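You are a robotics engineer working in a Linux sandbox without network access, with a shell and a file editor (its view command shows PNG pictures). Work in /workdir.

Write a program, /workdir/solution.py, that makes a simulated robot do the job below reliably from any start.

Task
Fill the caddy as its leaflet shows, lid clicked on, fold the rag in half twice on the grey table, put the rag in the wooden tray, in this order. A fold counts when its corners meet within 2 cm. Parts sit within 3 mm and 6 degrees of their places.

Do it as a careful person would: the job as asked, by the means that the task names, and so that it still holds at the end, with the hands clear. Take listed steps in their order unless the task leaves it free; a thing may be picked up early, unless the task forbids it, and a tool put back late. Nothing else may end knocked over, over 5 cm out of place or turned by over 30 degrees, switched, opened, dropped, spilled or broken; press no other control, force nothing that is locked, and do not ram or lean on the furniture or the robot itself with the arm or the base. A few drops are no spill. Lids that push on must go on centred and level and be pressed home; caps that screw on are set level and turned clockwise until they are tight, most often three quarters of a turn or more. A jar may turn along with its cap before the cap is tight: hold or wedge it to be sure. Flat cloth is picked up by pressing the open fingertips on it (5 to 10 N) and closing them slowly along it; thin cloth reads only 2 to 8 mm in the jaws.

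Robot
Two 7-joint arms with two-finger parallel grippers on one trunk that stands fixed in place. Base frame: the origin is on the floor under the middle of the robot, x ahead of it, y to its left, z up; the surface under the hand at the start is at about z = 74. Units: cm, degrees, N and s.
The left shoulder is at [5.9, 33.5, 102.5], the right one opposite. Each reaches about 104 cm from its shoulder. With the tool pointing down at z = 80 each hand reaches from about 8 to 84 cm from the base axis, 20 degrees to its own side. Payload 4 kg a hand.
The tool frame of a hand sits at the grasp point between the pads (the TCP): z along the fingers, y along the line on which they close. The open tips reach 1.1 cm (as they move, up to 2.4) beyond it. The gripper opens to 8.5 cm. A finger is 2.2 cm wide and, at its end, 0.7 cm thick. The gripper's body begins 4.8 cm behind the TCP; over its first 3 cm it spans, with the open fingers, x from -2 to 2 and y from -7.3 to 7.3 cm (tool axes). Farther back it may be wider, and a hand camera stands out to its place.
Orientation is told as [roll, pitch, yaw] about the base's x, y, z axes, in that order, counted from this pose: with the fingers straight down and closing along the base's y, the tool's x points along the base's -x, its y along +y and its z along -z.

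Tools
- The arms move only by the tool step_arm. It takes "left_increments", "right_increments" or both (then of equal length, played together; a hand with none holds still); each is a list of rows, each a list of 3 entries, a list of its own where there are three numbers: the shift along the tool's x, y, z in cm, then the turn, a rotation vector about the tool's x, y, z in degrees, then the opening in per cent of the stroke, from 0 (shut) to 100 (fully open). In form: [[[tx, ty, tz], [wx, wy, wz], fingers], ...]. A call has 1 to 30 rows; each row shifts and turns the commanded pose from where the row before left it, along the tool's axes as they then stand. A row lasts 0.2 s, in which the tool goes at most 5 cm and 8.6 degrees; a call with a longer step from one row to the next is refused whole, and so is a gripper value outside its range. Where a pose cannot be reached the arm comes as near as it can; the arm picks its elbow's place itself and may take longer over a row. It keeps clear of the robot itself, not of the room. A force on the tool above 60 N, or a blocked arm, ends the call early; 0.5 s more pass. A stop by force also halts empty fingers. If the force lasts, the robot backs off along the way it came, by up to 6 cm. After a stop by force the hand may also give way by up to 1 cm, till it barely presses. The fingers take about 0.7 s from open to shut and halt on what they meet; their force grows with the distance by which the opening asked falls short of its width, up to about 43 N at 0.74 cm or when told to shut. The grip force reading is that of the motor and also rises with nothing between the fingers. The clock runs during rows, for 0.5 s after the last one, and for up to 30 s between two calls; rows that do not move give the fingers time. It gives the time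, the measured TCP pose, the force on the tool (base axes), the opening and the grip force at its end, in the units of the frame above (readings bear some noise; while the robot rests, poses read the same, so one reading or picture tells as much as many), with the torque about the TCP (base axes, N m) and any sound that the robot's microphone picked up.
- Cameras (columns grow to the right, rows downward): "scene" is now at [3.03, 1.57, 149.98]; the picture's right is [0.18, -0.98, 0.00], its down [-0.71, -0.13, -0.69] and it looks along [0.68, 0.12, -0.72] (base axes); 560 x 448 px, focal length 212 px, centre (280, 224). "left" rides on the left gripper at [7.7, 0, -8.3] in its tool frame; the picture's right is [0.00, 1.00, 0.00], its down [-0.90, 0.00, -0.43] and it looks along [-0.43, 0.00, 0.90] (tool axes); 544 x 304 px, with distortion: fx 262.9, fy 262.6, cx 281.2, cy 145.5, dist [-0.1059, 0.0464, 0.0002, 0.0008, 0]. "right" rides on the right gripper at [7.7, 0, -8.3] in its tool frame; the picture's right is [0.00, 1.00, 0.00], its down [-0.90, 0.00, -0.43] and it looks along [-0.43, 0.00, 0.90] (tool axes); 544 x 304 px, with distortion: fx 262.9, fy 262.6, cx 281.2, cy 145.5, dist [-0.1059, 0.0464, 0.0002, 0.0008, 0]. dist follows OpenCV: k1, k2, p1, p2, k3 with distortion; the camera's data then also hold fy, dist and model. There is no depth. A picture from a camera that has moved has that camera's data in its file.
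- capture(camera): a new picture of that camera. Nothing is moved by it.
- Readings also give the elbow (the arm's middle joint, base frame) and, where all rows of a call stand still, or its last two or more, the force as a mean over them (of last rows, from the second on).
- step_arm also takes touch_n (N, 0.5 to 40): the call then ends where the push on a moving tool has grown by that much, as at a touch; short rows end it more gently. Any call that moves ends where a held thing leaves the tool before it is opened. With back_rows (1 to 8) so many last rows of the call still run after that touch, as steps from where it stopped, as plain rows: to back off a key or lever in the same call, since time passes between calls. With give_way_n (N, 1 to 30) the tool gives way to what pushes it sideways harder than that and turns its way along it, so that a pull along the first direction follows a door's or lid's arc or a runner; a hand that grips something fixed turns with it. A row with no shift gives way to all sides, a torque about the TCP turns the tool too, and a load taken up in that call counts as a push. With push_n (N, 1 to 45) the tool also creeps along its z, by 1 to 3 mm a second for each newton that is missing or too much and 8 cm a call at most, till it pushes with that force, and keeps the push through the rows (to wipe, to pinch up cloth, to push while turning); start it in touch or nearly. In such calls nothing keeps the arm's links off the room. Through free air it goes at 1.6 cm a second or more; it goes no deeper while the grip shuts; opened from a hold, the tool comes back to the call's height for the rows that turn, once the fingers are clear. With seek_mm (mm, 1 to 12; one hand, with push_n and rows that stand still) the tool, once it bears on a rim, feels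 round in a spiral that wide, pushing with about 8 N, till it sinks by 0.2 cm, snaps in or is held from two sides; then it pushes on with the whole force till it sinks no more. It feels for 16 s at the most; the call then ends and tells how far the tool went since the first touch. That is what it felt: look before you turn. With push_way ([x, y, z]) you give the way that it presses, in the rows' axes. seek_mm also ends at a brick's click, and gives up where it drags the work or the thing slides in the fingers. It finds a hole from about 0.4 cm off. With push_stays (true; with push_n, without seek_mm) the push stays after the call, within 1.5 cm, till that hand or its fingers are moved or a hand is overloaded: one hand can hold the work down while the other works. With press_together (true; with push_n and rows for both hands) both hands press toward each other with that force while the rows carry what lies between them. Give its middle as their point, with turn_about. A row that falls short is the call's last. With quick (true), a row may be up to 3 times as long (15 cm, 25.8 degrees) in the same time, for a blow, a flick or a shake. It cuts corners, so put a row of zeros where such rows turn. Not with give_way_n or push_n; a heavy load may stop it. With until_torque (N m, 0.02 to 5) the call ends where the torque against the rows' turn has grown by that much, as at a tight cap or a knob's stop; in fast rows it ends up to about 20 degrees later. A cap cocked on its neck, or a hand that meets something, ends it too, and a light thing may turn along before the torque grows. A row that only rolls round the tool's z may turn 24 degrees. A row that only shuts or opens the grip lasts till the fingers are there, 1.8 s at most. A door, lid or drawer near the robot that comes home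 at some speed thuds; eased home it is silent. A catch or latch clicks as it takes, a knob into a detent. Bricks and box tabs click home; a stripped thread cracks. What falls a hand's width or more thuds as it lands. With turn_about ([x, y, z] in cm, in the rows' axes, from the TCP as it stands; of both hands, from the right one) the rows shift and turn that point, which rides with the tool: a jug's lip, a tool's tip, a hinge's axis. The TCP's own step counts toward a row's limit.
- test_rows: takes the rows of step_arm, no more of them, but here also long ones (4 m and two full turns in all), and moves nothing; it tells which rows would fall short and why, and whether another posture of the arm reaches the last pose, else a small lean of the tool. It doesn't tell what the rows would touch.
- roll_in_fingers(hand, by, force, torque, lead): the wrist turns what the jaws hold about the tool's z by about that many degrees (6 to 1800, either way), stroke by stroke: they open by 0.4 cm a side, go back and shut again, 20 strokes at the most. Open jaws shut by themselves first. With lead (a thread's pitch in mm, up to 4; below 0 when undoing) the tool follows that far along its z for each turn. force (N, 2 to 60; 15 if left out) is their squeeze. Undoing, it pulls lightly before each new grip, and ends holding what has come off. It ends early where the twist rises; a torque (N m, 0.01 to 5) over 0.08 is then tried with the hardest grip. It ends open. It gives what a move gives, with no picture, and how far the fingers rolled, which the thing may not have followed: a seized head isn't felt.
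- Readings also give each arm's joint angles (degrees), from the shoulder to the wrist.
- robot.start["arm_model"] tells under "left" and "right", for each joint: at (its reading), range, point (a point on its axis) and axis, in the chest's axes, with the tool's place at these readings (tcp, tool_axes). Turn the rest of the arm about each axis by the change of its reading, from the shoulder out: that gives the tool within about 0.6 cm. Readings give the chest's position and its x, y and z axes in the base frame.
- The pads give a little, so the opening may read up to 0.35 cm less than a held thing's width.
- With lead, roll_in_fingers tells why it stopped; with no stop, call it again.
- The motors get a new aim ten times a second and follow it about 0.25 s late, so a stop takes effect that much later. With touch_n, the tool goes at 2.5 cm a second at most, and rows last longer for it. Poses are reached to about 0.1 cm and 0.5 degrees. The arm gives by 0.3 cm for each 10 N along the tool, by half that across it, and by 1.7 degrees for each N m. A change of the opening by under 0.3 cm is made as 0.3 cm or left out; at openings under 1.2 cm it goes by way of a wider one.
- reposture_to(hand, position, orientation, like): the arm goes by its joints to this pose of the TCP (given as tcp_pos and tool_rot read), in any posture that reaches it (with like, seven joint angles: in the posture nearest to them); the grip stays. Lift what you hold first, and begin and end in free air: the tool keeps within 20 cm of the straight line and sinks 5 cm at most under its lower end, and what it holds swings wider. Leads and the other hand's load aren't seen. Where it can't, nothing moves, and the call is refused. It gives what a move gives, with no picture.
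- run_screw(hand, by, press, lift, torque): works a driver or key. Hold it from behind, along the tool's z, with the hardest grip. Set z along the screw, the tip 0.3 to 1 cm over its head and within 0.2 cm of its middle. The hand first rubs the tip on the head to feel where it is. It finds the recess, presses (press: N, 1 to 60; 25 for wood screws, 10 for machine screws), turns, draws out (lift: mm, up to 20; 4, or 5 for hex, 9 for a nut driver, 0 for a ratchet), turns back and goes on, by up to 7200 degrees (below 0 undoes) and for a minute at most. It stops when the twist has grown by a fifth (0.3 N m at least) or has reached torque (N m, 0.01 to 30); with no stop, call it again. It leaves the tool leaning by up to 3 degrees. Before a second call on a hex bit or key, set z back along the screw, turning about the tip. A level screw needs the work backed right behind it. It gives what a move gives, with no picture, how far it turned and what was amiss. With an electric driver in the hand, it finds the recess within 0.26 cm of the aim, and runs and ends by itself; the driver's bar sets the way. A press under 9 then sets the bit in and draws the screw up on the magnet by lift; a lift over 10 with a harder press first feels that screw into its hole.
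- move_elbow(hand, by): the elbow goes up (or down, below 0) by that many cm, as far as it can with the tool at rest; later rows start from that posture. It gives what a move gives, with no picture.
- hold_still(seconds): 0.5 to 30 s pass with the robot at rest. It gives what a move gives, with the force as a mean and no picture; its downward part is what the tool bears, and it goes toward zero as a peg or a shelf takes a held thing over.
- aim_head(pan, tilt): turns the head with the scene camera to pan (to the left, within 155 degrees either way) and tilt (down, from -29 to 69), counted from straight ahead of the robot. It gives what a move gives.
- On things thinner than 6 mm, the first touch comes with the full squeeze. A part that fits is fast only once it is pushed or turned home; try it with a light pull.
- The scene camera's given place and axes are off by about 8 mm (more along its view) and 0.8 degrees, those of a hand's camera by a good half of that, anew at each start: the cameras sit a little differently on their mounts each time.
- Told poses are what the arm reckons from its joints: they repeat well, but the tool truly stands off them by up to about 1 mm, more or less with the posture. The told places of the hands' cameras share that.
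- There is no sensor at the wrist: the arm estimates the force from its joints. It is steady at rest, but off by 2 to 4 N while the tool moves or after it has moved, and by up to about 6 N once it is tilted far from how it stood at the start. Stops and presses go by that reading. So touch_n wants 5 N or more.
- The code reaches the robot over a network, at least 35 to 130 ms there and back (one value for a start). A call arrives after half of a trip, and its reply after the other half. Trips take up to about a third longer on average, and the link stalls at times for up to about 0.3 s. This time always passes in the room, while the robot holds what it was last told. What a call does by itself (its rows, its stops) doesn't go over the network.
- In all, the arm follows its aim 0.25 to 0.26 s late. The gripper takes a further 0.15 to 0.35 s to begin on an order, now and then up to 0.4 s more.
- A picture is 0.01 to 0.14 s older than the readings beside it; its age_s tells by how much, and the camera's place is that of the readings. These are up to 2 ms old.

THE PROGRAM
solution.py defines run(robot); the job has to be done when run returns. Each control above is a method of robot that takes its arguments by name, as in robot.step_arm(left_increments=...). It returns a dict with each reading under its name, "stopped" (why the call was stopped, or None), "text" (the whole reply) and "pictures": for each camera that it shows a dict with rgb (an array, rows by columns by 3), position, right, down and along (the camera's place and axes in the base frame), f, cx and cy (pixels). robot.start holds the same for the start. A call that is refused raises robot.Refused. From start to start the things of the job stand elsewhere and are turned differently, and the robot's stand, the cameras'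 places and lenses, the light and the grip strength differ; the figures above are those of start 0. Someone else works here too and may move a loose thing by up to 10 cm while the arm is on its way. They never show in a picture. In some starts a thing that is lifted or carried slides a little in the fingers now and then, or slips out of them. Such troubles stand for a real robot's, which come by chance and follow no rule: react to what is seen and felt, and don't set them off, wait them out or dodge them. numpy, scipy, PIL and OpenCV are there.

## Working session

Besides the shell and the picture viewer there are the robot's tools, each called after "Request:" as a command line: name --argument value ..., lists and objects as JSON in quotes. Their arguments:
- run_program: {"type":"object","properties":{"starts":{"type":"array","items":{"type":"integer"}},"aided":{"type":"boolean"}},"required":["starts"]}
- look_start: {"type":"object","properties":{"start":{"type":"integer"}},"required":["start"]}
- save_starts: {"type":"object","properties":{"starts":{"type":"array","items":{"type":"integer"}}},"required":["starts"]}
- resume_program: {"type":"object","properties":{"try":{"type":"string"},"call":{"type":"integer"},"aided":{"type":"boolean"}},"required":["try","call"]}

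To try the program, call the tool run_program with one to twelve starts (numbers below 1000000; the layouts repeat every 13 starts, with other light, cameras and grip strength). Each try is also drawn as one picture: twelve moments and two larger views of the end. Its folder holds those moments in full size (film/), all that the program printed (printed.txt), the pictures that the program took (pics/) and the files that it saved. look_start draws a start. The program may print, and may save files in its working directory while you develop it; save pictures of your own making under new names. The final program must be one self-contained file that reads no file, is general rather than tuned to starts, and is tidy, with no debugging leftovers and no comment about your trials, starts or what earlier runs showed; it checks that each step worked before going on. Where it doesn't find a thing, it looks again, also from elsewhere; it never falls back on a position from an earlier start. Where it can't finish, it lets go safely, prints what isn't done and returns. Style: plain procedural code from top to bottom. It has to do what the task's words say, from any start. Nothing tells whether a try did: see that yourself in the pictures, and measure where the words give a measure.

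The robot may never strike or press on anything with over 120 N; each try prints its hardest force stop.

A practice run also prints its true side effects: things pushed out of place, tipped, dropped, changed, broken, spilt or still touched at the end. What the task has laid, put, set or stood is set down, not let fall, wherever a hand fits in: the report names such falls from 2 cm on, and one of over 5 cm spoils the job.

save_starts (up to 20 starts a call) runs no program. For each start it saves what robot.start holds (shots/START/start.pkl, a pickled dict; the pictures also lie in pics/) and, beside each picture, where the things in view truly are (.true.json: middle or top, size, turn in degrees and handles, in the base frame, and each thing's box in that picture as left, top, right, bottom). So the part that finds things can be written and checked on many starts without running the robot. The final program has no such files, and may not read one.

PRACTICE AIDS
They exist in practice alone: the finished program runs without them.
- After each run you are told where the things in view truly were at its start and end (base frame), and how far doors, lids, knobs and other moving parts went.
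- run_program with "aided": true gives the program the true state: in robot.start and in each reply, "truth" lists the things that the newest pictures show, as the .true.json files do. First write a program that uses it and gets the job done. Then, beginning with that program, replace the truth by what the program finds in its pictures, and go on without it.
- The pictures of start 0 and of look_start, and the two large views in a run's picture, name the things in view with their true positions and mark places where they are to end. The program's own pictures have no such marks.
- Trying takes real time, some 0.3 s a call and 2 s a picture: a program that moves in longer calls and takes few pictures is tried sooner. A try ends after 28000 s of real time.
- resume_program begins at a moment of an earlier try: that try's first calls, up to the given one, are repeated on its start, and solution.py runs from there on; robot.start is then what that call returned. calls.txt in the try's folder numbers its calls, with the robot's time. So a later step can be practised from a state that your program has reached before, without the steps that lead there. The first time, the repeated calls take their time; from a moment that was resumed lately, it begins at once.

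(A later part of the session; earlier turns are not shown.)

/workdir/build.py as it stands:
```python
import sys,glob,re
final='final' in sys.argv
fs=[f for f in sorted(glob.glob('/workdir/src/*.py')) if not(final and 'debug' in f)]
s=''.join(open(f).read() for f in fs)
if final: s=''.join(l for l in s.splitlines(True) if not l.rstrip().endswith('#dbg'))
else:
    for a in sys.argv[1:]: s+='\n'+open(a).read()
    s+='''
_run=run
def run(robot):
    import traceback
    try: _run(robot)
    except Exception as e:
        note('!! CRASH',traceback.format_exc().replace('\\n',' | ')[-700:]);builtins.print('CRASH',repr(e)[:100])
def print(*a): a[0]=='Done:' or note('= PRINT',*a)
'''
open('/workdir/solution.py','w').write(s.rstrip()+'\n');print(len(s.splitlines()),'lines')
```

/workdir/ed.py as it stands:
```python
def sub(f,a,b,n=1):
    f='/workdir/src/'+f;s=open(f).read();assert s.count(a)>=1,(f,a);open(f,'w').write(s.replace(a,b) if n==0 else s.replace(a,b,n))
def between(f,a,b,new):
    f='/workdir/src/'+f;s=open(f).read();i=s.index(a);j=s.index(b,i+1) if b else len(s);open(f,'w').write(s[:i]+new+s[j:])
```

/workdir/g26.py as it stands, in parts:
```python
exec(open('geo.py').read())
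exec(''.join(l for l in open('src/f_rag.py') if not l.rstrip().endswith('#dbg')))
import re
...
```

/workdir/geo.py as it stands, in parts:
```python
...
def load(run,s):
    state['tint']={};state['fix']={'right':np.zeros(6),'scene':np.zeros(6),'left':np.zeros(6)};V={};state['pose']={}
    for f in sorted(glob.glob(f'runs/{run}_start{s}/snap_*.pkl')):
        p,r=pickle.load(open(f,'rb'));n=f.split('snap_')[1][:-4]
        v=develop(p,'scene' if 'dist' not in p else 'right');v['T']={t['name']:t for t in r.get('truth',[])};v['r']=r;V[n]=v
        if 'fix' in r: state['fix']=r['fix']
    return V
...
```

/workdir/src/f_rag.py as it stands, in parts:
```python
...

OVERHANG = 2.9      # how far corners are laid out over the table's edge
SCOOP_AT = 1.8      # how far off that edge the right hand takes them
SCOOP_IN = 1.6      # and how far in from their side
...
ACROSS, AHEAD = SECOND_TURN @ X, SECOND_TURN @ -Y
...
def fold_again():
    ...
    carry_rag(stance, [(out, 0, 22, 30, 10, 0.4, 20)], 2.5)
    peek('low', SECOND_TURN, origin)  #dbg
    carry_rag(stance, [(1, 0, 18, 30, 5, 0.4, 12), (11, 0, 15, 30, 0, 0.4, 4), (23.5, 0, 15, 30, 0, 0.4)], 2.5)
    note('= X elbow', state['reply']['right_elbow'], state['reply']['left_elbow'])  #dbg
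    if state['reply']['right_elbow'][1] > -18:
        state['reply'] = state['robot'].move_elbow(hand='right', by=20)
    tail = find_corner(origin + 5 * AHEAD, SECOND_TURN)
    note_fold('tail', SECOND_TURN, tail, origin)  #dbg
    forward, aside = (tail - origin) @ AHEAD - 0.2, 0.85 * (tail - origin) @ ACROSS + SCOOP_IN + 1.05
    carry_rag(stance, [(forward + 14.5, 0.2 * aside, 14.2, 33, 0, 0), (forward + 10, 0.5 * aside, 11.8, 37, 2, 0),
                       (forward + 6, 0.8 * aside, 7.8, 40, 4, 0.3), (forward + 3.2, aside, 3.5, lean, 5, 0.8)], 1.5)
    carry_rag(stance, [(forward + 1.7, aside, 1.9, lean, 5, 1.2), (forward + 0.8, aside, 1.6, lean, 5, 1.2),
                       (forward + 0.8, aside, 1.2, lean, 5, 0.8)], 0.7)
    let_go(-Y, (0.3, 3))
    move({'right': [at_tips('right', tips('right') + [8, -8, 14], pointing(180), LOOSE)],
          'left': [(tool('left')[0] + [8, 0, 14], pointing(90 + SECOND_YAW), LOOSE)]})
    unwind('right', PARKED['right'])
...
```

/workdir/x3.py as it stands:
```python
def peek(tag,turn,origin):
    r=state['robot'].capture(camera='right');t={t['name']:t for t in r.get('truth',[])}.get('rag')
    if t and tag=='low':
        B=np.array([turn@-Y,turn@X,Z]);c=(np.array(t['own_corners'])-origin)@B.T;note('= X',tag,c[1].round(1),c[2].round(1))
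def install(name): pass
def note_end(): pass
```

View /workdir/v/a.png

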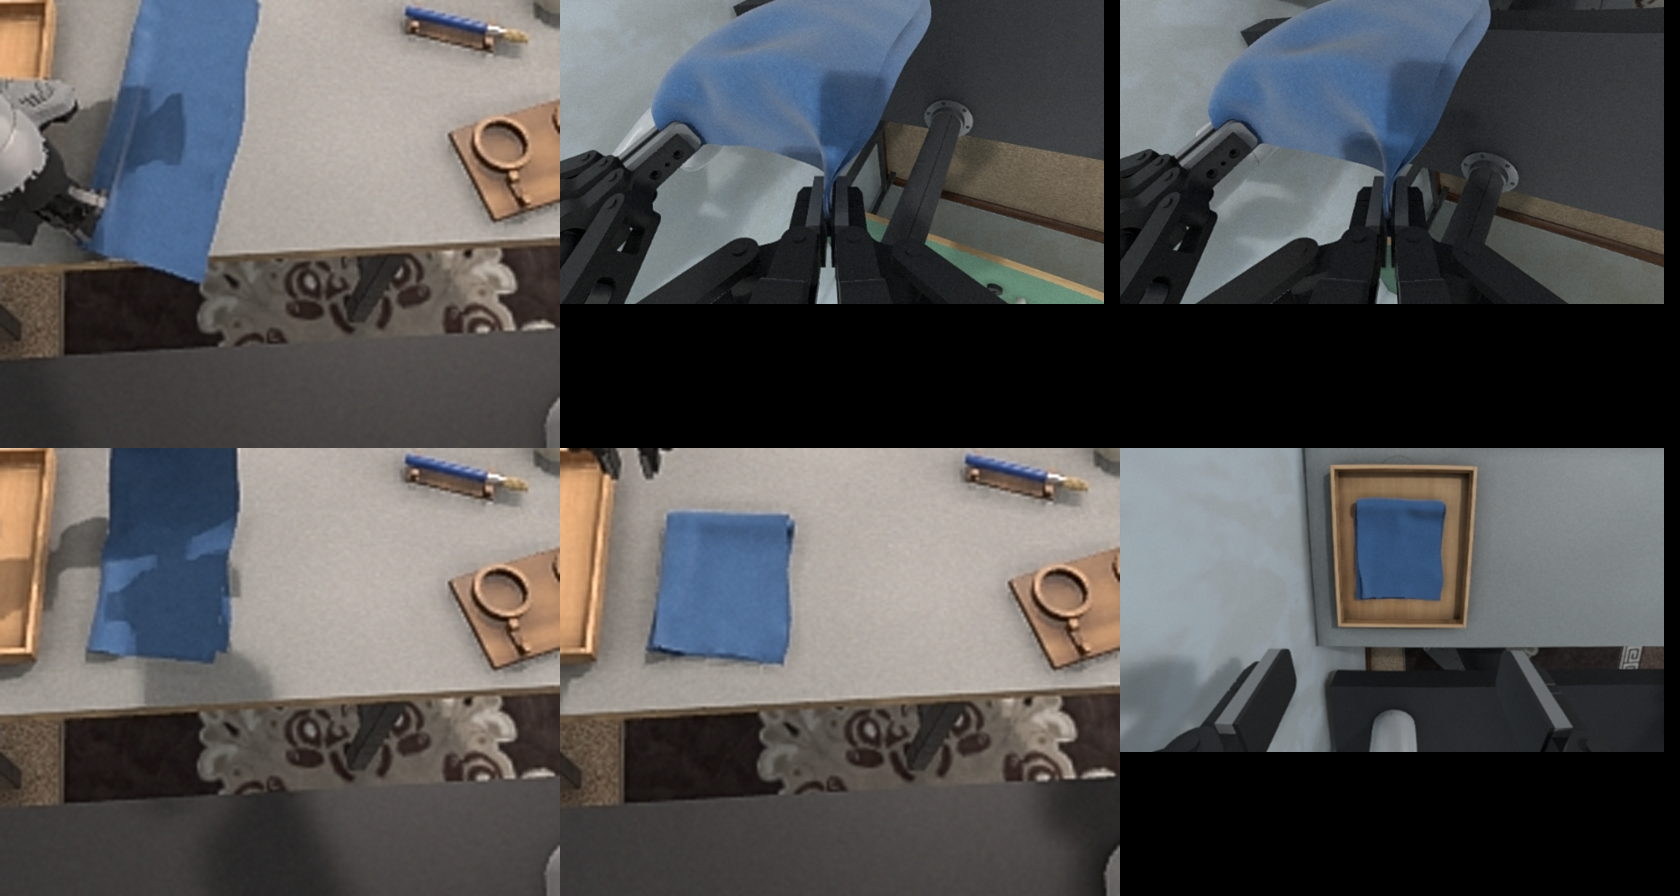

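```bash
cd /workdir && for d in runs/039_* runs/040_* runs/041_*; do echo $d; grep -A5 '= once' $d/log.txt | sed -n '1p;5,6p' | cut -c1-120; grep '= tail' $d/log.txt; done | sed 's/  */ /g'
```

```text
runs/039_start67
= once w 0.23 2.44 seen [-0.1 -0. ] true [0.2 0.3] 03 [-0.5 -0.8] 12 [-0.7 -0.5]
 t=108.4 | r [33.51 5.59 75.8] [-45.7 -0.1 179.9] F[2.7 4.3 2.9] w0.37 J[-9 74 -58 129 -26 -24 15] 
 t=112.0 | l [28.15 14.99 112.67] [12.0 10.4 178.1] F[0.4 -3.1 -1.7] w0.23 J[34 -15 0 106 -5 74 -30] | r [27.12 3.59 1
= tail w 0.23 0.32 seen [4.6 1.4] true [4.3 1.2] 03 [-0.5 -0.3] 12 [ 0.7 -0.2]
runs/039_start70
= once w 0.25 2.39 seen [0.1 0.6] true [0.2 0.6] 03 [-0.6 -0.6] 12 [-1. -0.3]
 t=113.2 | r [28.39 1.83 76.03] [-45.9 0.4 -179.6] F[-2.0 5.3 7.3] w0.29 J[-11 76 -58 140 -18 -34 10] 
 t=117.0 | l [23.38 10.42 112.68] [11.6 10.2 178.0] F[0.7 0.2 0.1] w0.25 J[41 -15 -8 106 -3 74 -45] | r [22.26 -0.19 1
= tail w 0.25 0.25 seen [3.8 0.8] true [3.8 0.2] 03 [-0.6 -0.4] 12 [ 0.7 -0.3]
runs/039_start71
= once w 0.2 2.41 seen [-0. 0.4] true [0.1 0.6] 03 [-0.6 -0.6] 12 [-0.9 -0.4]
 t=108.7 | r [23.65 3.43 76.13] [-38.5 0.4 179.7] F[0.5 2.3 6.1] w0.43 J[10 62 -49 143 -15 -39 -16] 
 t=112.1 | l [20.26 10.58 112.66] [11.9 10.2 177.7] F[-1.3 -2.9 -0.5] w0.2 J[33 -19 -16 108 -6 75 -45] | r [19.41 -0.6
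= tail w 0.2 0.36 seen [4.4 2. ] true [4.4 1.6] 03 [-0.6 -0.4] 12 [ 0.8 -0.5]
runs/039_start72
= once w 0.23 2.41 seen [-0.3 0.1] true [0.1 0.6] 03 [-0.5 -0.4] 12 [-0.8 -0.4]
 t=111.6 | r [28.46 3.79 75.97] [-45.5 0.5 -179.8] F[1.8 4.2 6.3] w0.33 J[-6 74 -57 138 -16 -34 4] 
 t=115.2 | l [23.13 10.47 112.67] [11.8 10.2 177.9] F[1.1 -0.2 -2.4] w0.29 J[40 -16 -8 106 -3 74 -45] | r [22.3 -0.8 1
= tail w 0.29 0.23 seen [3.7 0.4] true [3.7 0. ] 03 [-0.4 -0.3] 12 [0.6 0. ]
runs/039_start76
= once w 0.23 2.41 seen [-0. 0.4] true [0.3 0.6] 03 [-0.5 -0.4] 12 [-0.8 -0.3]
 t=116.2 | r [23.53 5.94 76.03] [-45.9 0.4 180.0] F[0.0 4.8 8.2] w0.23 J[10 69 -47 143 -2 -46 -21] 
 t=120.3 | l [20.48 10.76 112.68] [12.2 9.7 178.2] F[-0.1 -1.6 -0.8] w0.23 J[29 -19 -17 108 -8 75 -42] | r [19.59 -0.4
= tail w 0.23 0.2 seen [ 4.3 -0.2] true [ 4.4 -0.6] 03 [-0.5 -0.3] 12 [ 0.6 -0.1]
runs/039_start77
= once w 0.27 2.43 seen [0.3 0.1] true [0.3 0.2] 03 [-0.5 -0.4] 12 [-0.8 -0.3]
 t=112.0 | r [33.66 5.59 75.8] [-45.4 0.3 -179.9] F[2.0 4.3 2.5] w0.41 J[-9 74 -59 129 -28 -24 18] 
 t=115.5 | l [28.22 15.02 112.79] [12.1 10.2 178.0] F[2.9 -6.1 -0.6] w0.27 J[38 -15 4 106 -4 74 -31] | r [27.08 3.43 1
= tail w 0.27 0.24 seen [4.2 0.8] true [4.1 0.2] 03 [-0.9 -0.2] 12 [ 0.9 -0.6]
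runs/040_start71
= once w 0.23 2.41 seen [-0. 0.4] true [0.1 0.5] 03 [-0.5 -0.5] 12 [-0.8 -0.4]
 t=112.2 | r [23.69 3.46 76.08] [-38.5 0.2 -179.7] F[0.6 5.3 4.9] w0.4 J[10 62 -49 143 -14 -38 -16] 
 t=115.9 | l [18.56 10.38 112.7] [11.9 9.7 178.2] F[1.6 -2.5 -1.5] w0.23 J[33 -20 -18 108 -7 76 -47] | r [17.23 -0.75 
= tail w 0.23 0.36 seen [4.1 2.2] true [4. 1.8] 03 [-0.2 -0.5] 12 [ 0.6 -0.3]
runs/040_start76
= once w 0.23 2.41 seen [-0.1 0.5] true [0.2 0.7] 03 [-0.5 -0.3] 12 [-0.8 -0.2]
 t=112.7 | r [23.44 5.88 75.97] [-45.6 0.5 180.0] F[-0.8 5.9 9.1] w0.23 J[9 70 -49 143 -6 -46 -17] 
 t=117.0 | l [18.39 10.79 112.68] [11.9 9.8 177.8] F[-0.5 -1.4 -1.3] w0.23 J[29 -21 -20 108 -8 76 -44] | r [17.62 -0.3
= tail w 0.26 0.23 seen [ 3.9 -0.4] true [ 3.9 -0.9] 03 [-0.4 -0.3] 12 [0.6 0.1]
runs/040_start84
= once w 0.27 2.39 seen [-0.1 0.6] true [0.2 0.3] 03 [-0.5 -0.3] 12 [-0.9 -0.4]
 t=109.4 | r [23.59 3.68 76.02] [-39.5 0.3 -179.7] F[1.1 8.6 4.6] w0.46 J[10 63 -48 143 -11 -39 -18] 
 t=113.0 | l [18.46 10.58 112.79] [12.1 10.4 178.2] F[-0.9 -2.5 -1.7] w0.27 J[37 -21 -16 108 -6 76 -49] | r [17.34 -0.
= tail w 0.27 0.27 seen [4. 0.2] true [3.1 0.5] 03 [-0.9 -0.3] 12 [ 0.9 -0.9]
runs/041_start78
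= once w 0.23 2.44 seen [-0.7 0.2] true [0.1 0.4] 03 [-0.6 -0.6] 12 [-0.6 -0.6]
 t=113.1 | r [38.4 5.34 75.83] [-45.4 0.3 -180.0] F[2.8 4.4 -2.0] w0.23 J[-11 72 -57 121 -38 -14 29] 
 t=114.3 | r [38.4 5.34 75.83] [-45.4 0.3 -180.0] F[2.7 4.3 -2.0] w0.23 J[-11 72 -57 121 -38 -14 28] 
= tail w 0.23 0.23 seen [4.6 0.9] true [4.4 1.5] 03 [-0.5 -0.3] 12 [ 0.6 -0.4]
runs/041_start79
= once w 0.29 2.44 seen [-0.3 0.6] true [0.2 0.6] 03 [-0.5 -0.3] 12 [-0.7 -0.7]
 t=115.0 | r [33.52 5.63 75.77] [-45.4 0.5 179.8] F[0.0 0.7 2.4] w0.23 J[-8 74 -58 129 -25 -24 14] 
 t=116.3 | r [33.51 5.63 75.77] [-45.4 0.5 179.8] F[0.0 0.8 2.4] w0.23 J[-8 74 -58 129 -25 -24 14] 
= tail w 0.29 0.23 seen [ 4.7 -0.2] true [4.5 0.2] 03 [-0.6 -0.2] 12 [ 0.5 -0.4]
runs/041_start81
= once w 0.19 2.45 seen [-0.7 0.1] true [-0.1 0.8] 03 [-0.4 -0.8] 12 [-0.7 -0.4]
 t=113.1 | r [33.34 5.25 75.82] [-45.2 0.1 -179.6] F[0.2 4.1 1.3] w0.24 J[-8 73 -57 129 -25 -23 13] 
 t=114.2 | r [33.33 5.24 75.81] [-45.2 0.1 -179.6] F[0.2 4.1 1.3] w0.24 J[-8 73 -57 129 -25 -23 13] 
= tail w 0.19 0.24 seen [ 4.9 -0.2] true [4.9 0.2] 03 [-0.4 -0.4] 12 [ 0.7 -0.3]
runs/041_start82
= once w 0.25 2.39 seen [-0.3 0.3] true [0.3 0.6] 03 [-0.5 -0.7] 12 [-0.9 -0.4]
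 t=116.8 | r [28.51 5.46 75.82] [-45.0 0.2 180.0] F[0.3 1.7 4.1] w0.25 J[-2 72 -56 136 -16 -34 0] 
 t=118.1 | r [28.51 5.46 75.82] [-45.0 0.2 180.0] F[0.3 1.6 4.2] w0.25 J[-2 72 -56 136 -16 -34 0] 
= tail w 0.25 0.25 seen [5.4 0.9] true [5.2 1.3] 03 [-0.5 -0.3] 12 [0.6 0.1]
runs/041_start84
= once w 0.23 2.39 seen [0.1 0.4] true [0.5 0.3] 03 [-0.6 -0.4] 12 [-0.9 -0.4]
 t=112.0 | r [23.7 3.09 75.98] [-37.5 0.3 -179.8] F[1.1 6.0 3.2] w0.46 J[11 60 -47 143 -14 -37 -18] 
 t=113.2 | r [23.69 3.09 75.96] [-37.5 0.3 -179.8] F[0.9 5.9 3.2] w0.42 J[11 60 -47 143 -14 -37 -18] 
= tail w 0.23 0.23 seen [ 4.7 -0.4] true [4.8 0.3] 03 [-1.4 -0. ] 12 [ 1.4 -1.5]
runs/041_start85
= once w 0.23 2.42 seen [-0.5 0.7] true [0.4 0.5] 03 [-0.5 -0.4] 12 [-0.9 -0.5]
 t=116.5 | r [28.55 4.1 75.96] [-46.0 0.7 -179.6] F[-3.8 2.5 6.6] w0.31 J[-6 74 -57 138 -15 -34 4] 
 t=117.6 | r [28.55 4.1 75.97] [-46.0 0.7 -179.6] F[-4.0 2.6 6.6] w0.31 J[-6 74 -57 138 -15 -34 4] 
= tail w 0.23 0.23 seen [4.5 0.2] true [4.4 0.4] 03 [-0.7 -0.3] 12 [ 0.7 -0.3]
runs/041_start87
= once w 0.27 2.45 seen [-0.7 0.1] true [0.2 0.3] 03 [-0.6 -0.3] 12 [-0.9 -0.4]
 t=109.8 | r [33.36 5.21 75.72] [-45.2 0.4 179.9] F[3.2 1.2 -2.7] w0.31 J[-8 72 -57 130 -23 -24 11] 
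 t=110.9 | r [33.34 5.22 75.72] [-45.2 0.3 179.9] F[3.2 1.2 -2.8] w0.31 J[-8 72 -57 130 -23 -24 11] 
= tail w 0.27 0.31 seen [4. 0.2] true [4. 0.8] 03 [-0.6 -0.1] 12 [ 0.8 -0.5]
runs/041_start88
= once w 0.23 2.39 seen [-0.3 0.1] true [0.2 0.3] 03 [-0.6 -0.4] 12 [-1. -0.5]
 t=117.0 | r [28.53 5.18 75.82] [-45.5 0.4 179.8] F[1.7 3.3 0.0] w0.23 J[-3 72 -55 137 -14 -34 -2] 
 t=118.2 | r [28.53 5.18 75.82] [-45.5 0.4 179.8] F[1.7 3.2 0.1] w0.23 J[-3 72 -55 137 -14 -34 -2] 
= tail w 0.23 0.21 seen [4.7 0.8] true [4.5 1.4] 03 [-0.6 -0.2] 12 [ 0.7 -0.4]
```

```bash
cd /workdir && cat > g28.py <<'E'
import sys,glob,pickle,numpy as np
np.set_printoptions(precision=1,suppress=True,linewidth=200)
for d in sorted(glob.glob(f'runs/{sys.argv[1]}_start*')):
    fs=sorted(glob.glob(d+'/snap_*_find_corner.pkl'));E={0:40.3,1:35.3,2:35.3,9:35.3,3:35.3,8:35.3,12:35.3,4:30.3,5:30.3,7:30.3,6:25.3,11:25.3,10:30.3}[int(d.split('start')[1])%13]
    o=d[5:]
    for f in (fs[0],fs[-1]):
        r=pickle.load(open(f,'rb'))[1];t={t['name']:t for t in r['truth']}['rag'];c=np.array(t['own_corners'])
        c=c[[0,3]] if f==fs[0] else c
        o+=f' | over {E-c[:,0]} z {c[:,2]-74}'
    print(o)
E
python3 g28.py 041; python3 g28.py 039;python3 g28.py 040
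```

```text
041_start78 | over [3.1 2.4] z [-1.  -0.9] | over [3.2 2.2 2.8 2.4] z [-0.2 -0.5 -0.5 -0.2]
041_start79 | over [2.8 2.2] z [-0.7 -0.7] | over [3.2 2.5 3.1 2.5] z [-0.4 -0.8 -0.7 -0.3]
041_start81 | over [3.1 2.5] z [-1.3 -1.2] | over [3.1 1.9 2.6 2.5] z [-0.2 -0.4 -0.5 -0.2]
041_start82 | over [2.8 2.1] z [-0.5 -0.5] | over [3.  2.5 3.1 2.3] z [-0.2 -0.7 -0.7 -0.2]
041_start84 | over [2.6 1.9] z [-0.4 -0.4] | over [3.2 1.7 2.9 2.1] z [-0.7 -0.4 -0.8 -0.3]
041_start85 | over [2.8 2.2] z [-0.6 -0.6] | over [3.3 2.  2.7 2.5] z [-0.3 -0.4 -0.6 -0.3]
041_start87 | over [3.1 2.5] z [-1.5 -1.3] | over [3.3 2.  2.7 2.4] z [-0.4 -0.4 -0.5 -0.3]
041_start88 | over [3.  2.3] z [-0.8 -0.8] | over [3.2 1.6 2.3 2. ] z [-0.6 -0.2 -0.3 -0.2]
039_start67 | over [3.  2.3] z [-0.6 -0.7] | over [3.1 2.4 2.9 2.4] z [-0.3 -0.7 -0.8 -0.4]
039_start70 | over [3.  2.3] z [-0.8 -0.7] | over [3.3 2.4 3.  2.7] z [-0.7 -0.9 -1.1 -0.7]
039_start71 | over [2.9 2.2] z [-0.7 -0.7] | over [2.8 2.1 2.9 2.2] z [-0.2 -0.5 -0.7 -0.2]
039_start72 | over [3.  2.4] z [-0.8 -0.8] | over [3.  2.4 2.9 2.6] z [-0.6 -0.8 -0.9 -0.5]
039_start76 | over [2.8 2.2] z [-0.6 -0.5] | over [3.  2.4 3.  2.4] z [-0.4 -0.7 -0.8 -0.4]
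039_start77 | over [2.7 2.1] z [-0.5 -0.5] | over [3.1 2.1 2.9 2.1] z [-0.3 -0.4 -0.5  0. ]
040_start71 | over [2.9 2.3] z [-0.7 -0.7] | over [3.1 2.6 3.1 2.5] z [-0.5 -1.2 -1.3 -0.7]
040_start76 | over [2.9 2.3] z [-0.8 -0.8] | over [2.9 2.4 3.  2.5] z [-0.4 -0.9 -0.9 -0.5]
040_start84 | over [2.8 2.2] z [-0.6 -0.6] | over [-23.8  -3.7  -2.8 -24.7] z [18.5  0.1  0.3 17.7]
```

```bash
cd /workdir && ls shots | head -30 | tr '\n' ' '; ls shots/0 shots/0/pics; python3 - <<'E'
import json,glob
for s in range(13):
    f=glob.glob(f'shots/{s}/pics/*scene*.true.json')[0];T=json.load(open(f));T=T if isinstance(T,list) else T.get('things',T)
    T={t['name']:t for t in T}
    print(s,*[(n,T[n].get('centre',T[n].get('top')),T[n].get('yaw')) for n in ('rag','wooden tray','paste caddy') if n in T],T['wooden tray']['size'])
E
```

```text
0 1 10 11 12 2 3 4 5 6 7 8 9 shots/0:
pics
start.pkl

shots/0/pics:
000_left.json
000_left.png
000_left.true.json
000_right.json
000_right.png
000_right.true.json
000_scene.json
000_scene.png
000_scene.true.json
0 ('rag', [59.5, 10.2, 74.1], None) ('wooden tray', [59.3, 46.5, 74.5], -90.0) ('paste caddy', [49.2, -24.7, 75.4], -88.0) [21.6, 25.6]
1 ('rag', [56.9, -2.7, 74.1], None) ('wooden tray', [54.3, 31.5, 75.5], -90.0) ('paste caddy', [46.6, -33.9, 75.4], 108.0) [23.0, 27.0, 3.0]
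2 ('rag', [54.5, 4.2, 74.1], None) ('wooden tray', [54.3, 41.5, 74.5], -90.0) ('paste caddy', [48.2, -24.2, 75.4], -96.0) [21.6, 25.6]
3 ('rag', [56.0, 3.4, 74.1], None) ('wooden tray', [54.3, 36.5, 75.5], -90.0) ('paste caddy', [45.9, -30.1, 75.4], -63.0) [23.0, 27.0, 3.0]
4 ('rag', [51.4, -1.0, 74.1], None) ('wooden tray', [49.3, 31.5, 74.5], -90.0) ('paste caddy', [37.7, -38.2, 75.4], 91.0) [21.6, 25.6]
5 ('rag', [49.8, -7.5, 74.1], None) ('wooden tray', [49.3, 31.5, 74.5], -90.0) ('paste caddy', [40.8, -48.3, 75.4], -2.0) [21.6, 25.6]
6 ('rag', [46.5, -6.0, 74.1], None) ('wooden tray', [44.3, 31.5, 74.5], -90.0) ('paste caddy', [34.9, -36.4, 75.4], -76.0) [21.6, 25.6]
7 ('rag', [50.2, -5.3, 74.1], None) ('wooden tray', [49.3, 31.5, 75.5], -90.0) ('paste caddy', [42.2, -37.1, 75.4], -98.0) [23.0, 27.0, 3.0]
8 ('rag', [56.3, 2.5, 74.1], None) ('wooden tray', [54.3, 36.5, 75.5], -90.0) ('paste caddy', [46.1, -33.7, 75.4], 92.0) [23.0, 27.0, 3.0]
9 ('rag', [55.8, 8.2, 74.1], None) ('wooden tray', [54.3, 41.5, 75.5], -90.0) ('paste caddy', [47.0, -28.0, 75.4], -72.0) [23.0, 27.0, 3.0]
10 ('rag', [48.5, 6.7, 74.1], None) ('wooden tray', [49.3, 41.5, 74.5], -90.0) ('paste caddy', [40.3, -34.6, 75.4], -56.0) [21.6, 25.6]
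11 ('rag', [45.3, -2.2, 74.1], None) ('wooden tray', [44.3, 31.5, 74.5], -90.0) ('paste caddy', [36.8, -35.0, 75.4], 83.0) [21.6, 25.6]
12 ('rag', [55.8, 4.6, 74.1], None) ('wooden tray', [54.3, 36.5, 75.5], -90.0) ('paste caddy', [45.8, -38.8, 75.4], -86.0) [23.0, 27.0, 3.0]
```

```bash
cd /workdir && python3 - <<'E'
from ed import *
f='f_rag.py'
sub(f,"OVERHANG = 2.9      #","OVERHANG = 3.0      #")
sub(f,"SCOOP_AT = 1.8      #","SCOOP_AT = 1.65     #")
sub(f,"(tail - origin) @ AHEAD - 0.2, 0.85 * (tail - origin) @ ACROSS + SCOOP_IN + 1.05","(tail - origin) @ AHEAD + 0.25, 0.85 * (tail - origin) @ ACROSS + SCOOP_IN + 1.25")
E
grep -n "OVERHANG\b\|SCOOP_AT\b" src/f_rag.py | head -3; python3 build.py x3.py && python3 mock2.py 4 0 | tail -3
```

```text
122:OVERHANG = 3.0      # how far corners are laid out over the table's edge
123:SCOOP_AT = 1.65     # how far off that edge the right hand takes them
175:        point, lean = np.array([state['edge'] - SCOOP_AT, corner[1] + SCOOP_IN, TABLE]), 45
1519 lines
= PRINT Stopped: the rag does not lie folded in the tray. Not done: putting the rag in the tray
mock ok 4 89.0 []
mock ok 0 122.1 []
```

Request:
run_program --starts '[84,97,45,88,87,89,77,83]' --aided true

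```text
start 84: the program ran to its end; ended at 210 s after 93 calls; force stops 0; side effects: none; picture: runs/042_start84/film.png
truly, at the start (base frame, cm): paste caddy middle [34.9, -36.4, 75.4], turned -76.0 degrees; paste jar middle [56.5, -43.9, 77.0], turned 159.0 degrees; sponge damper middle [48.9, -49.3, 75.7], turned 84.0 degrees; round brush middle [51.8, -30.7, 75.9], turned -109.0 degrees; jar lid middle [70.3, -31.9, 74.7], turned -17.0 degrees; rag middle [46.5, -6.0, 74.1], its own corners [[30.4, 12.3, 74.1], [31.6, -23.9, 74.1], [61.6, -23.8, 74.1], [60.4, 12.5, 74.3]], 100% lying open; grey table top [55.3, -4.0, 74.0], turned -90.0 degrees; wooden tray top [44.3, 31.5, 74.5], turned -90.0 degrees; brush rest middle [52.1, -29.2, 74.9], turned -109.0 degrees; leaflet middle [72.6, 1.4, 87.3], turned -87.0 degrees; wooden tray middle [44.3, 31.5, 75.5], turned -90.0 degrees
truly, at the end (base frame, cm): paste caddy middle [34.9, -36.4, 75.4], turned -76.0 degrees; paste jar middle [56.5, -43.9, 77.0], turned 159.0 degrees; sponge damper middle [48.9, -49.3, 75.7], turned 84.0 degrees; round brush middle [51.8, -30.7, 75.9], turned -109.0 degrees; jar lid middle [70.3, -31.9, 74.7], turned -17.0 degrees; rag middle [44.2, 32.0, 75.0], its own corners [[35.3, 25.0, 74.9], [35.9, 25.3, 74.6], [35.1, 25.7, 74.6], [35.6, 25.6, 74.8]], 26% lying open; grey table top [55.3, -4.0, 74.0], turned -90.0 degrees; wooden tray top [44.3, 31.5, 74.5], turned -90.0 degrees; wooden tray middle [44.3, 31.5, 75.5], turned -90.0 degrees; brush rest middle [52.1, -29.2, 74.9], turned -109.0 degrees
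truly, parts that move: light switch rocker turns from -7 (shut) to 7 (open) degrees: 7 at the start, 7 to 7 on the way, 7 at the end

start 97: the program ran to its end; ended at 206 s after 93 calls; force stops 0; side effects: none; picture: runs/042_start97/film.png
truly, at the start (base frame, cm): paste caddy middle [34.9, -36.4, 75.4], turned -76.0 degrees; paste jar middle [56.5, -43.9, 77.0], turned 159.0 degrees; sponge damper middle [48.9, -49.3, 75.7], turned 84.0 degrees; round brush middle [51.8, -30.7, 75.9], turned -109.0 degrees; jar lid middle [70.3, -31.9, 74.7], turned -17.0 degrees; rag middle [46.5, -6.0, 74.1], its own corners [[30.4, 12.3, 74.1], [31.6, -23.9, 74.1], [61.6, -23.8, 74.1], [60.4, 12.5, 74.3]], 100% lying open; grey table top [55.3, -4.0, 74.0], turned -90.0 degrees; wooden tray top [44.3, 31.5, 74.5], turned -90.0 degrees; brush rest middle [52.1, -29.2, 74.9], turned -109.0 degrees; leaflet middle [72.6, 1.4, 87.3], turned -87.0 degrees; wooden tray middle [44.3, 31.5, 75.5], turned -90.0 degrees
truly, at the end (base frame, cm): paste caddy middle [34.9, -36.4, 75.4], turned -76.0 degrees; paste jar middle [56.5, -43.9, 77.0], turned 159.0 degrees; sponge damper middle [48.9, -49.3, 75.7], turned 84.0 degrees; round brush middle [51.8, -30.7, 75.9], turned -109.0 degrees; jar lid middle [70.3, -31.9, 74.7], turned -17.0 degrees; rag middle [44.6, 31.5, 75.2], its own corners [[35.5, 24.4, 75.0], [36.5, 24.6, 74.6], [35.6, 25.1, 74.7], [36.4, 25.0, 74.9]], 25% lying open; grey table top [55.3, -4.0, 74.0], turned -90.0 degrees; wooden tray top [44.3, 31.5, 74.5], turned -90.0 degrees; wooden tray middle [44.3, 31.5, 75.5], turned -90.0 degrees; brush rest middle [52.1, -29.2, 74.9], turned -109.0 degrees
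truly, parts that move: light switch rocker turns from -7 (shut) to 7 (open) degrees: 7 at the start, 7 to 7 on the way, 7 at the end

start 45: the program ran to its end; ended at 202 s after 93 calls; force stops 0; side effects: none; picture: runs/042_start45/film.png
truly, at the start (base frame, cm): paste caddy middle [34.9, -36.4, 75.4], turned -76.0 degrees; paste jar middle [56.5, -43.9, 77.0], turned 159.0 degrees; sponge damper middle [48.9, -49.3, 75.7], turned 84.0 degrees; round brush middle [51.8, -30.7, 75.9], turned -109.0 degrees; jar lid middle [70.3, -31.9, 74.7], turned -17.0 degrees; rag middle [46.5, -6.0, 74.1], its own corners [[30.4, 12.3, 74.1], [31.6, -23.9, 74.1], [61.6, -23.8, 74.1], [60.4, 12.5, 74.3]], 100% lying open; grey table top [55.3, -4.0, 74.0], turned -90.0 degrees; wooden tray top [44.3, 31.5, 74.5], turned -90.0 degrees; brush rest middle [52.1, -29.2, 74.9], turned -109.0 degrees; leaflet middle [72.6, 1.4, 87.3], turned -87.0 degrees; wooden tray middle [44.3, 31.5, 75.5], turned -90.0 degrees
truly, at the end (base frame, cm): paste caddy middle [34.9, -36.4, 75.4], turned -76.0 degrees; paste jar middle [56.5, -43.9, 77.0], turned 159.0 degrees; sponge damper middle [48.9, -49.3, 75.7], turned 84.0 degrees; round brush middle [51.8, -30.7, 75.9], turned -109.0 degrees; jar lid middle [70.3, -31.9, 74.7], turned -17.0 degrees; rag middle [44.1, 31.5, 75.1], its own corners [[35.0, 24.9, 75.0], [35.4, 25.1, 74.6], [34.8, 25.5, 74.7], [35.4, 25.4, 74.9]], 25% lying open; grey table top [55.3, -4.0, 74.0], turned -90.0 degrees; wooden tray top [44.3, 31.5, 74.5], turned -90.0 degrees; wooden tray middle [44.3, 31.5, 75.5], turned -90.0 degrees; brush rest middle [52.1, -29.2, 74.9], turned -109.0 degrees
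truly, parts that move: light switch rocker turns from -7 (shut) to 7 (open) degrees: 7 at the start, 7 to 7 on the way, 7 at the end

start 88: the program ran to its end; ended at 225 s after 100 calls; force stops 0; side effects: none; picture: runs/042_start88/film.png
truly, at the start (base frame, cm): paste caddy middle [40.3, -34.6, 75.4], turned -56.0 degrees; paste jar middle [64.2, -27.8, 77.0], turned -100.0 degrees; sponge damper middle [69.5, -37.4, 75.7], turned -107.0 degrees; round brush middle [54.0, -28.5, 75.9], turned -90.0 degrees; jar lid middle [59.9, -37.3, 74.7], turned -167.0 degrees; rag middle [48.5, 6.7, 74.1], its own corners [[32.5, 25.1, 74.1], [33.6, -11.1, 74.1], [63.6, -11.1, 74.1], [62.5, 25.1, 74.3]], 100% lying open; grey table top [60.3, 6.0, 74.0], turned -90.0 degrees; wooden tray top [49.3, 41.5, 74.5], turned -90.0 degrees; brush rest middle [53.8, -27.0, 74.9], turned -90.0 degrees; leaflet middle [77.8, 0.9, 87.3], turned -91.0 degrees
truly, at the end (base frame, cm): paste caddy middle [40.3, -34.6, 75.4], turned -56.0 degrees; paste jar middle [64.2, -27.8, 77.0], turned -100.0 degrees; sponge damper middle [69.5, -37.4, 75.7], turned -107.0 degrees; round brush middle [54.0, -28.5, 75.9], turned -90.0 degrees; jar lid middle [59.9, -37.3, 74.7], turned -167.0 degrees; rag middle [48.7, 41.9, 75.1], its own corners [[39.6, 35.1, 75.0], [41.1, 34.3, 74.6], [40.0, 34.8, 74.7], [40.7, 35.2, 74.9]], 26% lying open; grey table top [60.3, 6.0, 74.0], turned -90.0 degrees; wooden tray top [49.3, 41.5, 74.5], turned -90.0 degrees; brush rest middle [53.8, -27.0, 74.9], turned -90.0 degrees; wooden tray middle [49.3, 41.5, 75.5], turned -90.0 degrees

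start 87: the program ran to its end; ended at 206 s after 94 calls; force stops 0; side effects: none; picture: runs/042_start87/film.png
truly, at the start (base frame, cm): paste caddy middle [47.0, -28.0, 75.4], turned -72.0 degrees; paste jar middle [75.1, -22.7, 77.0], turned -108.0 degrees; sponge damper middle [66.7, -17.1, 75.7], turned -170.0 degrees; round brush middle [63.6, -31.2, 75.9], turned -125.0 degrees; jar lid middle [80.5, -33.9, 74.7], turned -42.0 degrees; rag middle [55.8, 8.2, 74.1], its own corners [[39.7, 26.5, 74.1], [40.9, -9.7, 74.1], [71.0, -9.5, 74.1], [69.8, 26.6, 74.3]], 100% lying open; grey table top [65.3, 6.0, 74.0], turned -90.0 degrees; wooden tray top [54.3, 41.5, 74.5], turned -90.0 degrees; brush rest middle [64.3, -29.9, 74.9], turned -125.0 degrees
truly, at the end (base frame, cm): paste caddy middle [47.0, -28.0, 75.4], turned -72.0 degrees; paste jar middle [75.1, -22.7, 77.0], turned -108.0 degrees; sponge damper middle [66.7, -17.1, 75.7], turned -170.0 degrees; round brush middle [63.6, -31.2, 75.9], turned -125.0 degrees; jar lid middle [80.5, -33.9, 74.7], turned -42.0 degrees; rag middle [54.4, 41.6, 75.2], its own corners [[45.3, 34.5, 74.9], [46.4, 34.5, 74.6], [45.6, 35.0, 74.7], [46.2, 34.8, 74.9]], 25% lying open; grey table top [65.3, 6.0, 74.0], turned -90.0 degrees; wooden tray top [54.3, 41.5, 74.5], turned -90.0 degrees; brush rest middle [64.3, -29.9, 74.9], turned -125.0 degrees; wooden tray middle [54.3, 41.5, 75.5], turned -90.0 degrees
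truly, parts that move: light switch rocker turns from -7 (shut) to 7 (open) degrees: 7 at the start, 7 to 7 on the way, 7 at the end

start 89: the program ran to its end; ended at 204 s after 94 calls; force stops 0; side effects: none; picture: runs/042_start89/film.png
truly, at the start (base frame, cm): paste caddy middle [36.8, -35.0, 75.4], turned 83.0 degrees; paste jar middle [55.7, -26.0, 77.0], turned 168.0 degrees; sponge damper middle [61.2, -40.3, 75.7], turned -16.0 degrees; round brush middle [51.5, -38.7, 75.9], turned -89.0 degrees; jar lid middle [64.6, -29.1, 74.7], turned -86.0 degrees; rag middle [45.3, -2.2, 74.1], its own corners [[29.1, 16.0, 74.1], [30.6, -20.2, 74.1], [60.6, -19.8, 74.1], [59.1, 16.4, 74.3]], 100% lying open; grey table top [55.3, -4.0, 74.0], turned -90.0 degrees; wooden tray top [44.3, 31.5, 74.5], turned -90.0 degrees; brush rest middle [51.3, -37.2, 74.9], turned -89.0 degrees; leaflet middle [72.6, 8.0, 87.3], turned -89.0 degrees
truly, at the end (base frame, cm): paste caddy middle [36.8, -35.0, 75.4], turned 83.0 degrees; paste jar middle [55.7, -26.0, 77.0], turned 168.0 degrees; sponge damper middle [61.2, -40.3, 75.7], turned -16.0 degrees; round brush middle [51.5, -38.7, 75.9], turned -89.0 degrees; jar lid middle [64.6, -29.1, 74.7], turned -86.0 degrees; rag middle [44.2, 31.6, 75.0], its own corners [[34.5, 25.2, 74.8], [35.5, 25.4, 74.6], [34.8, 25.7, 74.6], [35.5, 25.3, 74.8]], 26% lying open; grey table top [55.3, -4.0, 74.0], turned -90.0 degrees; wooden tray top [44.3, 31.5, 74.5], turned -90.0 degrees; wooden tray middle [44.3, 31.5, 75.5], turned -90.0 degrees; brush rest middle [51.3, -37.2, 74.9], turned -89.0 degrees
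truly, parts that move: light switch rocker turns from -7 (shut) to 7 (open) degrees: 7 at the start, 7 to 7 on the way, 7 at the end

start 77: the program ran to its end; ended at 208 s after 93 calls; force stops 0; side effects: none; picture: runs/042_start77/film.png
truly, at the start (base frame, cm): paste caddy middle [45.8, -38.8, 75.4], turned -86.0 degrees; paste jar middle [48.4, -21.0, 77.0], turned 62.0 degrees; sponge damper middle [70.3, -26.4, 75.7], turned 23.0 degrees; round brush middle [59.5, -31.5, 75.9], turned -124.0 degrees; jar lid middle [83.8, -26.3, 74.7], turned 64.0 degrees; rag middle [55.8, 4.6, 74.1], its own corners [[40.7, 23.7, 74.1], [40.0, -12.5, 74.1], [70.0, -13.9, 74.1], [70.7, 22.3, 74.3]], 100% lying open; grey table top [65.3, 1.0, 74.0], turned -90.0 degrees; wooden tray top [54.3, 36.5, 74.5], turned -90.0 degrees; brush rest middle [60.2, -30.2, 74.9], turned -124.0 degrees; leaflet middle [83.6, 8.0, 87.3], turned -89.0 degrees; wooden tray middle [54.3, 36.5, 75.5], turned -90.0 degrees
truly, at the end (base frame, cm): paste caddy middle [45.8, -38.8, 75.4], turned -86.0 degrees; paste jar middle [48.4, -21.0, 77.0], turned 62.0 degrees; sponge damper middle [70.3, -26.4, 75.7], turned 23.0 degrees; round brush middle [59.5, -31.5, 75.9], turned -124.0 degrees; jar lid middle [83.8, -26.3, 74.7], turned 64.0 degrees; rag middle [54.4, 37.1, 75.0], its own corners [[45.5, 30.2, 75.0], [45.6, 30.4, 74.6], [45.0, 30.6, 74.7], [46.1, 30.7, 74.9]], 26% lying open; grey table top [65.3, 1.0, 74.0], turned -90.0 degrees; wooden tray top [54.3, 36.5, 74.5], turned -90.0 degrees; brush rest middle [60.2, -30.2, 74.9], turned -124.0 degrees; wooden tray middle [54.3, 36.5, 75.5], turned -90.0 degrees

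start 83: the program ran to its end; ended at 212 s after 93 calls; force stops 0; side effects: none; picture: runs/042_start83/film.png
truly, at the start (base frame, cm): paste caddy middle [40.8, -48.3, 75.4], turned -2.0 degrees; paste jar middle [63.2, -32.7, 77.0], turned -65.0 degrees; sponge damper middle [71.5, -43.1, 75.7], turned 75.0 degrees; round brush middle [56.2, -37.5, 75.9], turned -87.0 degrees; jar lid middle [55.1, -50.5, 74.7], turned -12.0 degrees; rag middle [49.8, -7.5, 74.1], its own corners [[31.1, 8.1, 74.1], [37.8, -27.5, 74.1], [67.5, -22.7, 74.1], [60.8, 12.9, 74.3]], 100% lying open; grey table top [60.3, -4.0, 74.0], turned -90.0 degrees; wooden tray top [49.3, 31.5, 74.5], turned -90.0 degrees; brush rest middle [56.0, -36.0, 74.9], turned -87.0 degrees; wooden tray middle [49.3, 31.5, 75.5], turned -90.0 degrees; leaflet middle [78.2, 7.6, 87.3], turned -88.0 degrees
truly, at the end (base frame, cm): paste caddy middle [40.8, -48.3, 75.4], turned -2.0 degrees; paste jar middle [63.2, -32.7, 77.0], turned -65.0 degrees; sponge damper middle [71.5, -43.1, 75.7], turned 75.0 degrees; round brush middle [56.2, -37.5, 75.9], turned -87.0 degrees; jar lid middle [55.1, -50.5, 74.7], turned -12.0 degrees; rag middle [48.8, 31.9, 75.0], its own corners [[40.3, 24.6, 75.0], [40.7, 24.7, 74.6], [39.9, 25.0, 74.6], [40.7, 25.4, 74.9]], 26% lying open; grey table top [60.3, -4.0, 74.0], turned -90.0 degrees; wooden tray top [49.3, 31.5, 74.5], turned -90.0 degrees; brush rest middle [56.0, -36.0, 74.9], turned -87.0 degrees; wooden tray middle [49.3, 31.5, 75.5], turned -90.0 degrees
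truly, parts that move: light switch rocker turns from -7 (shut) to 7 (open) degrees: 7 at the start, 7 to 7 on the way, 7 at the end
```

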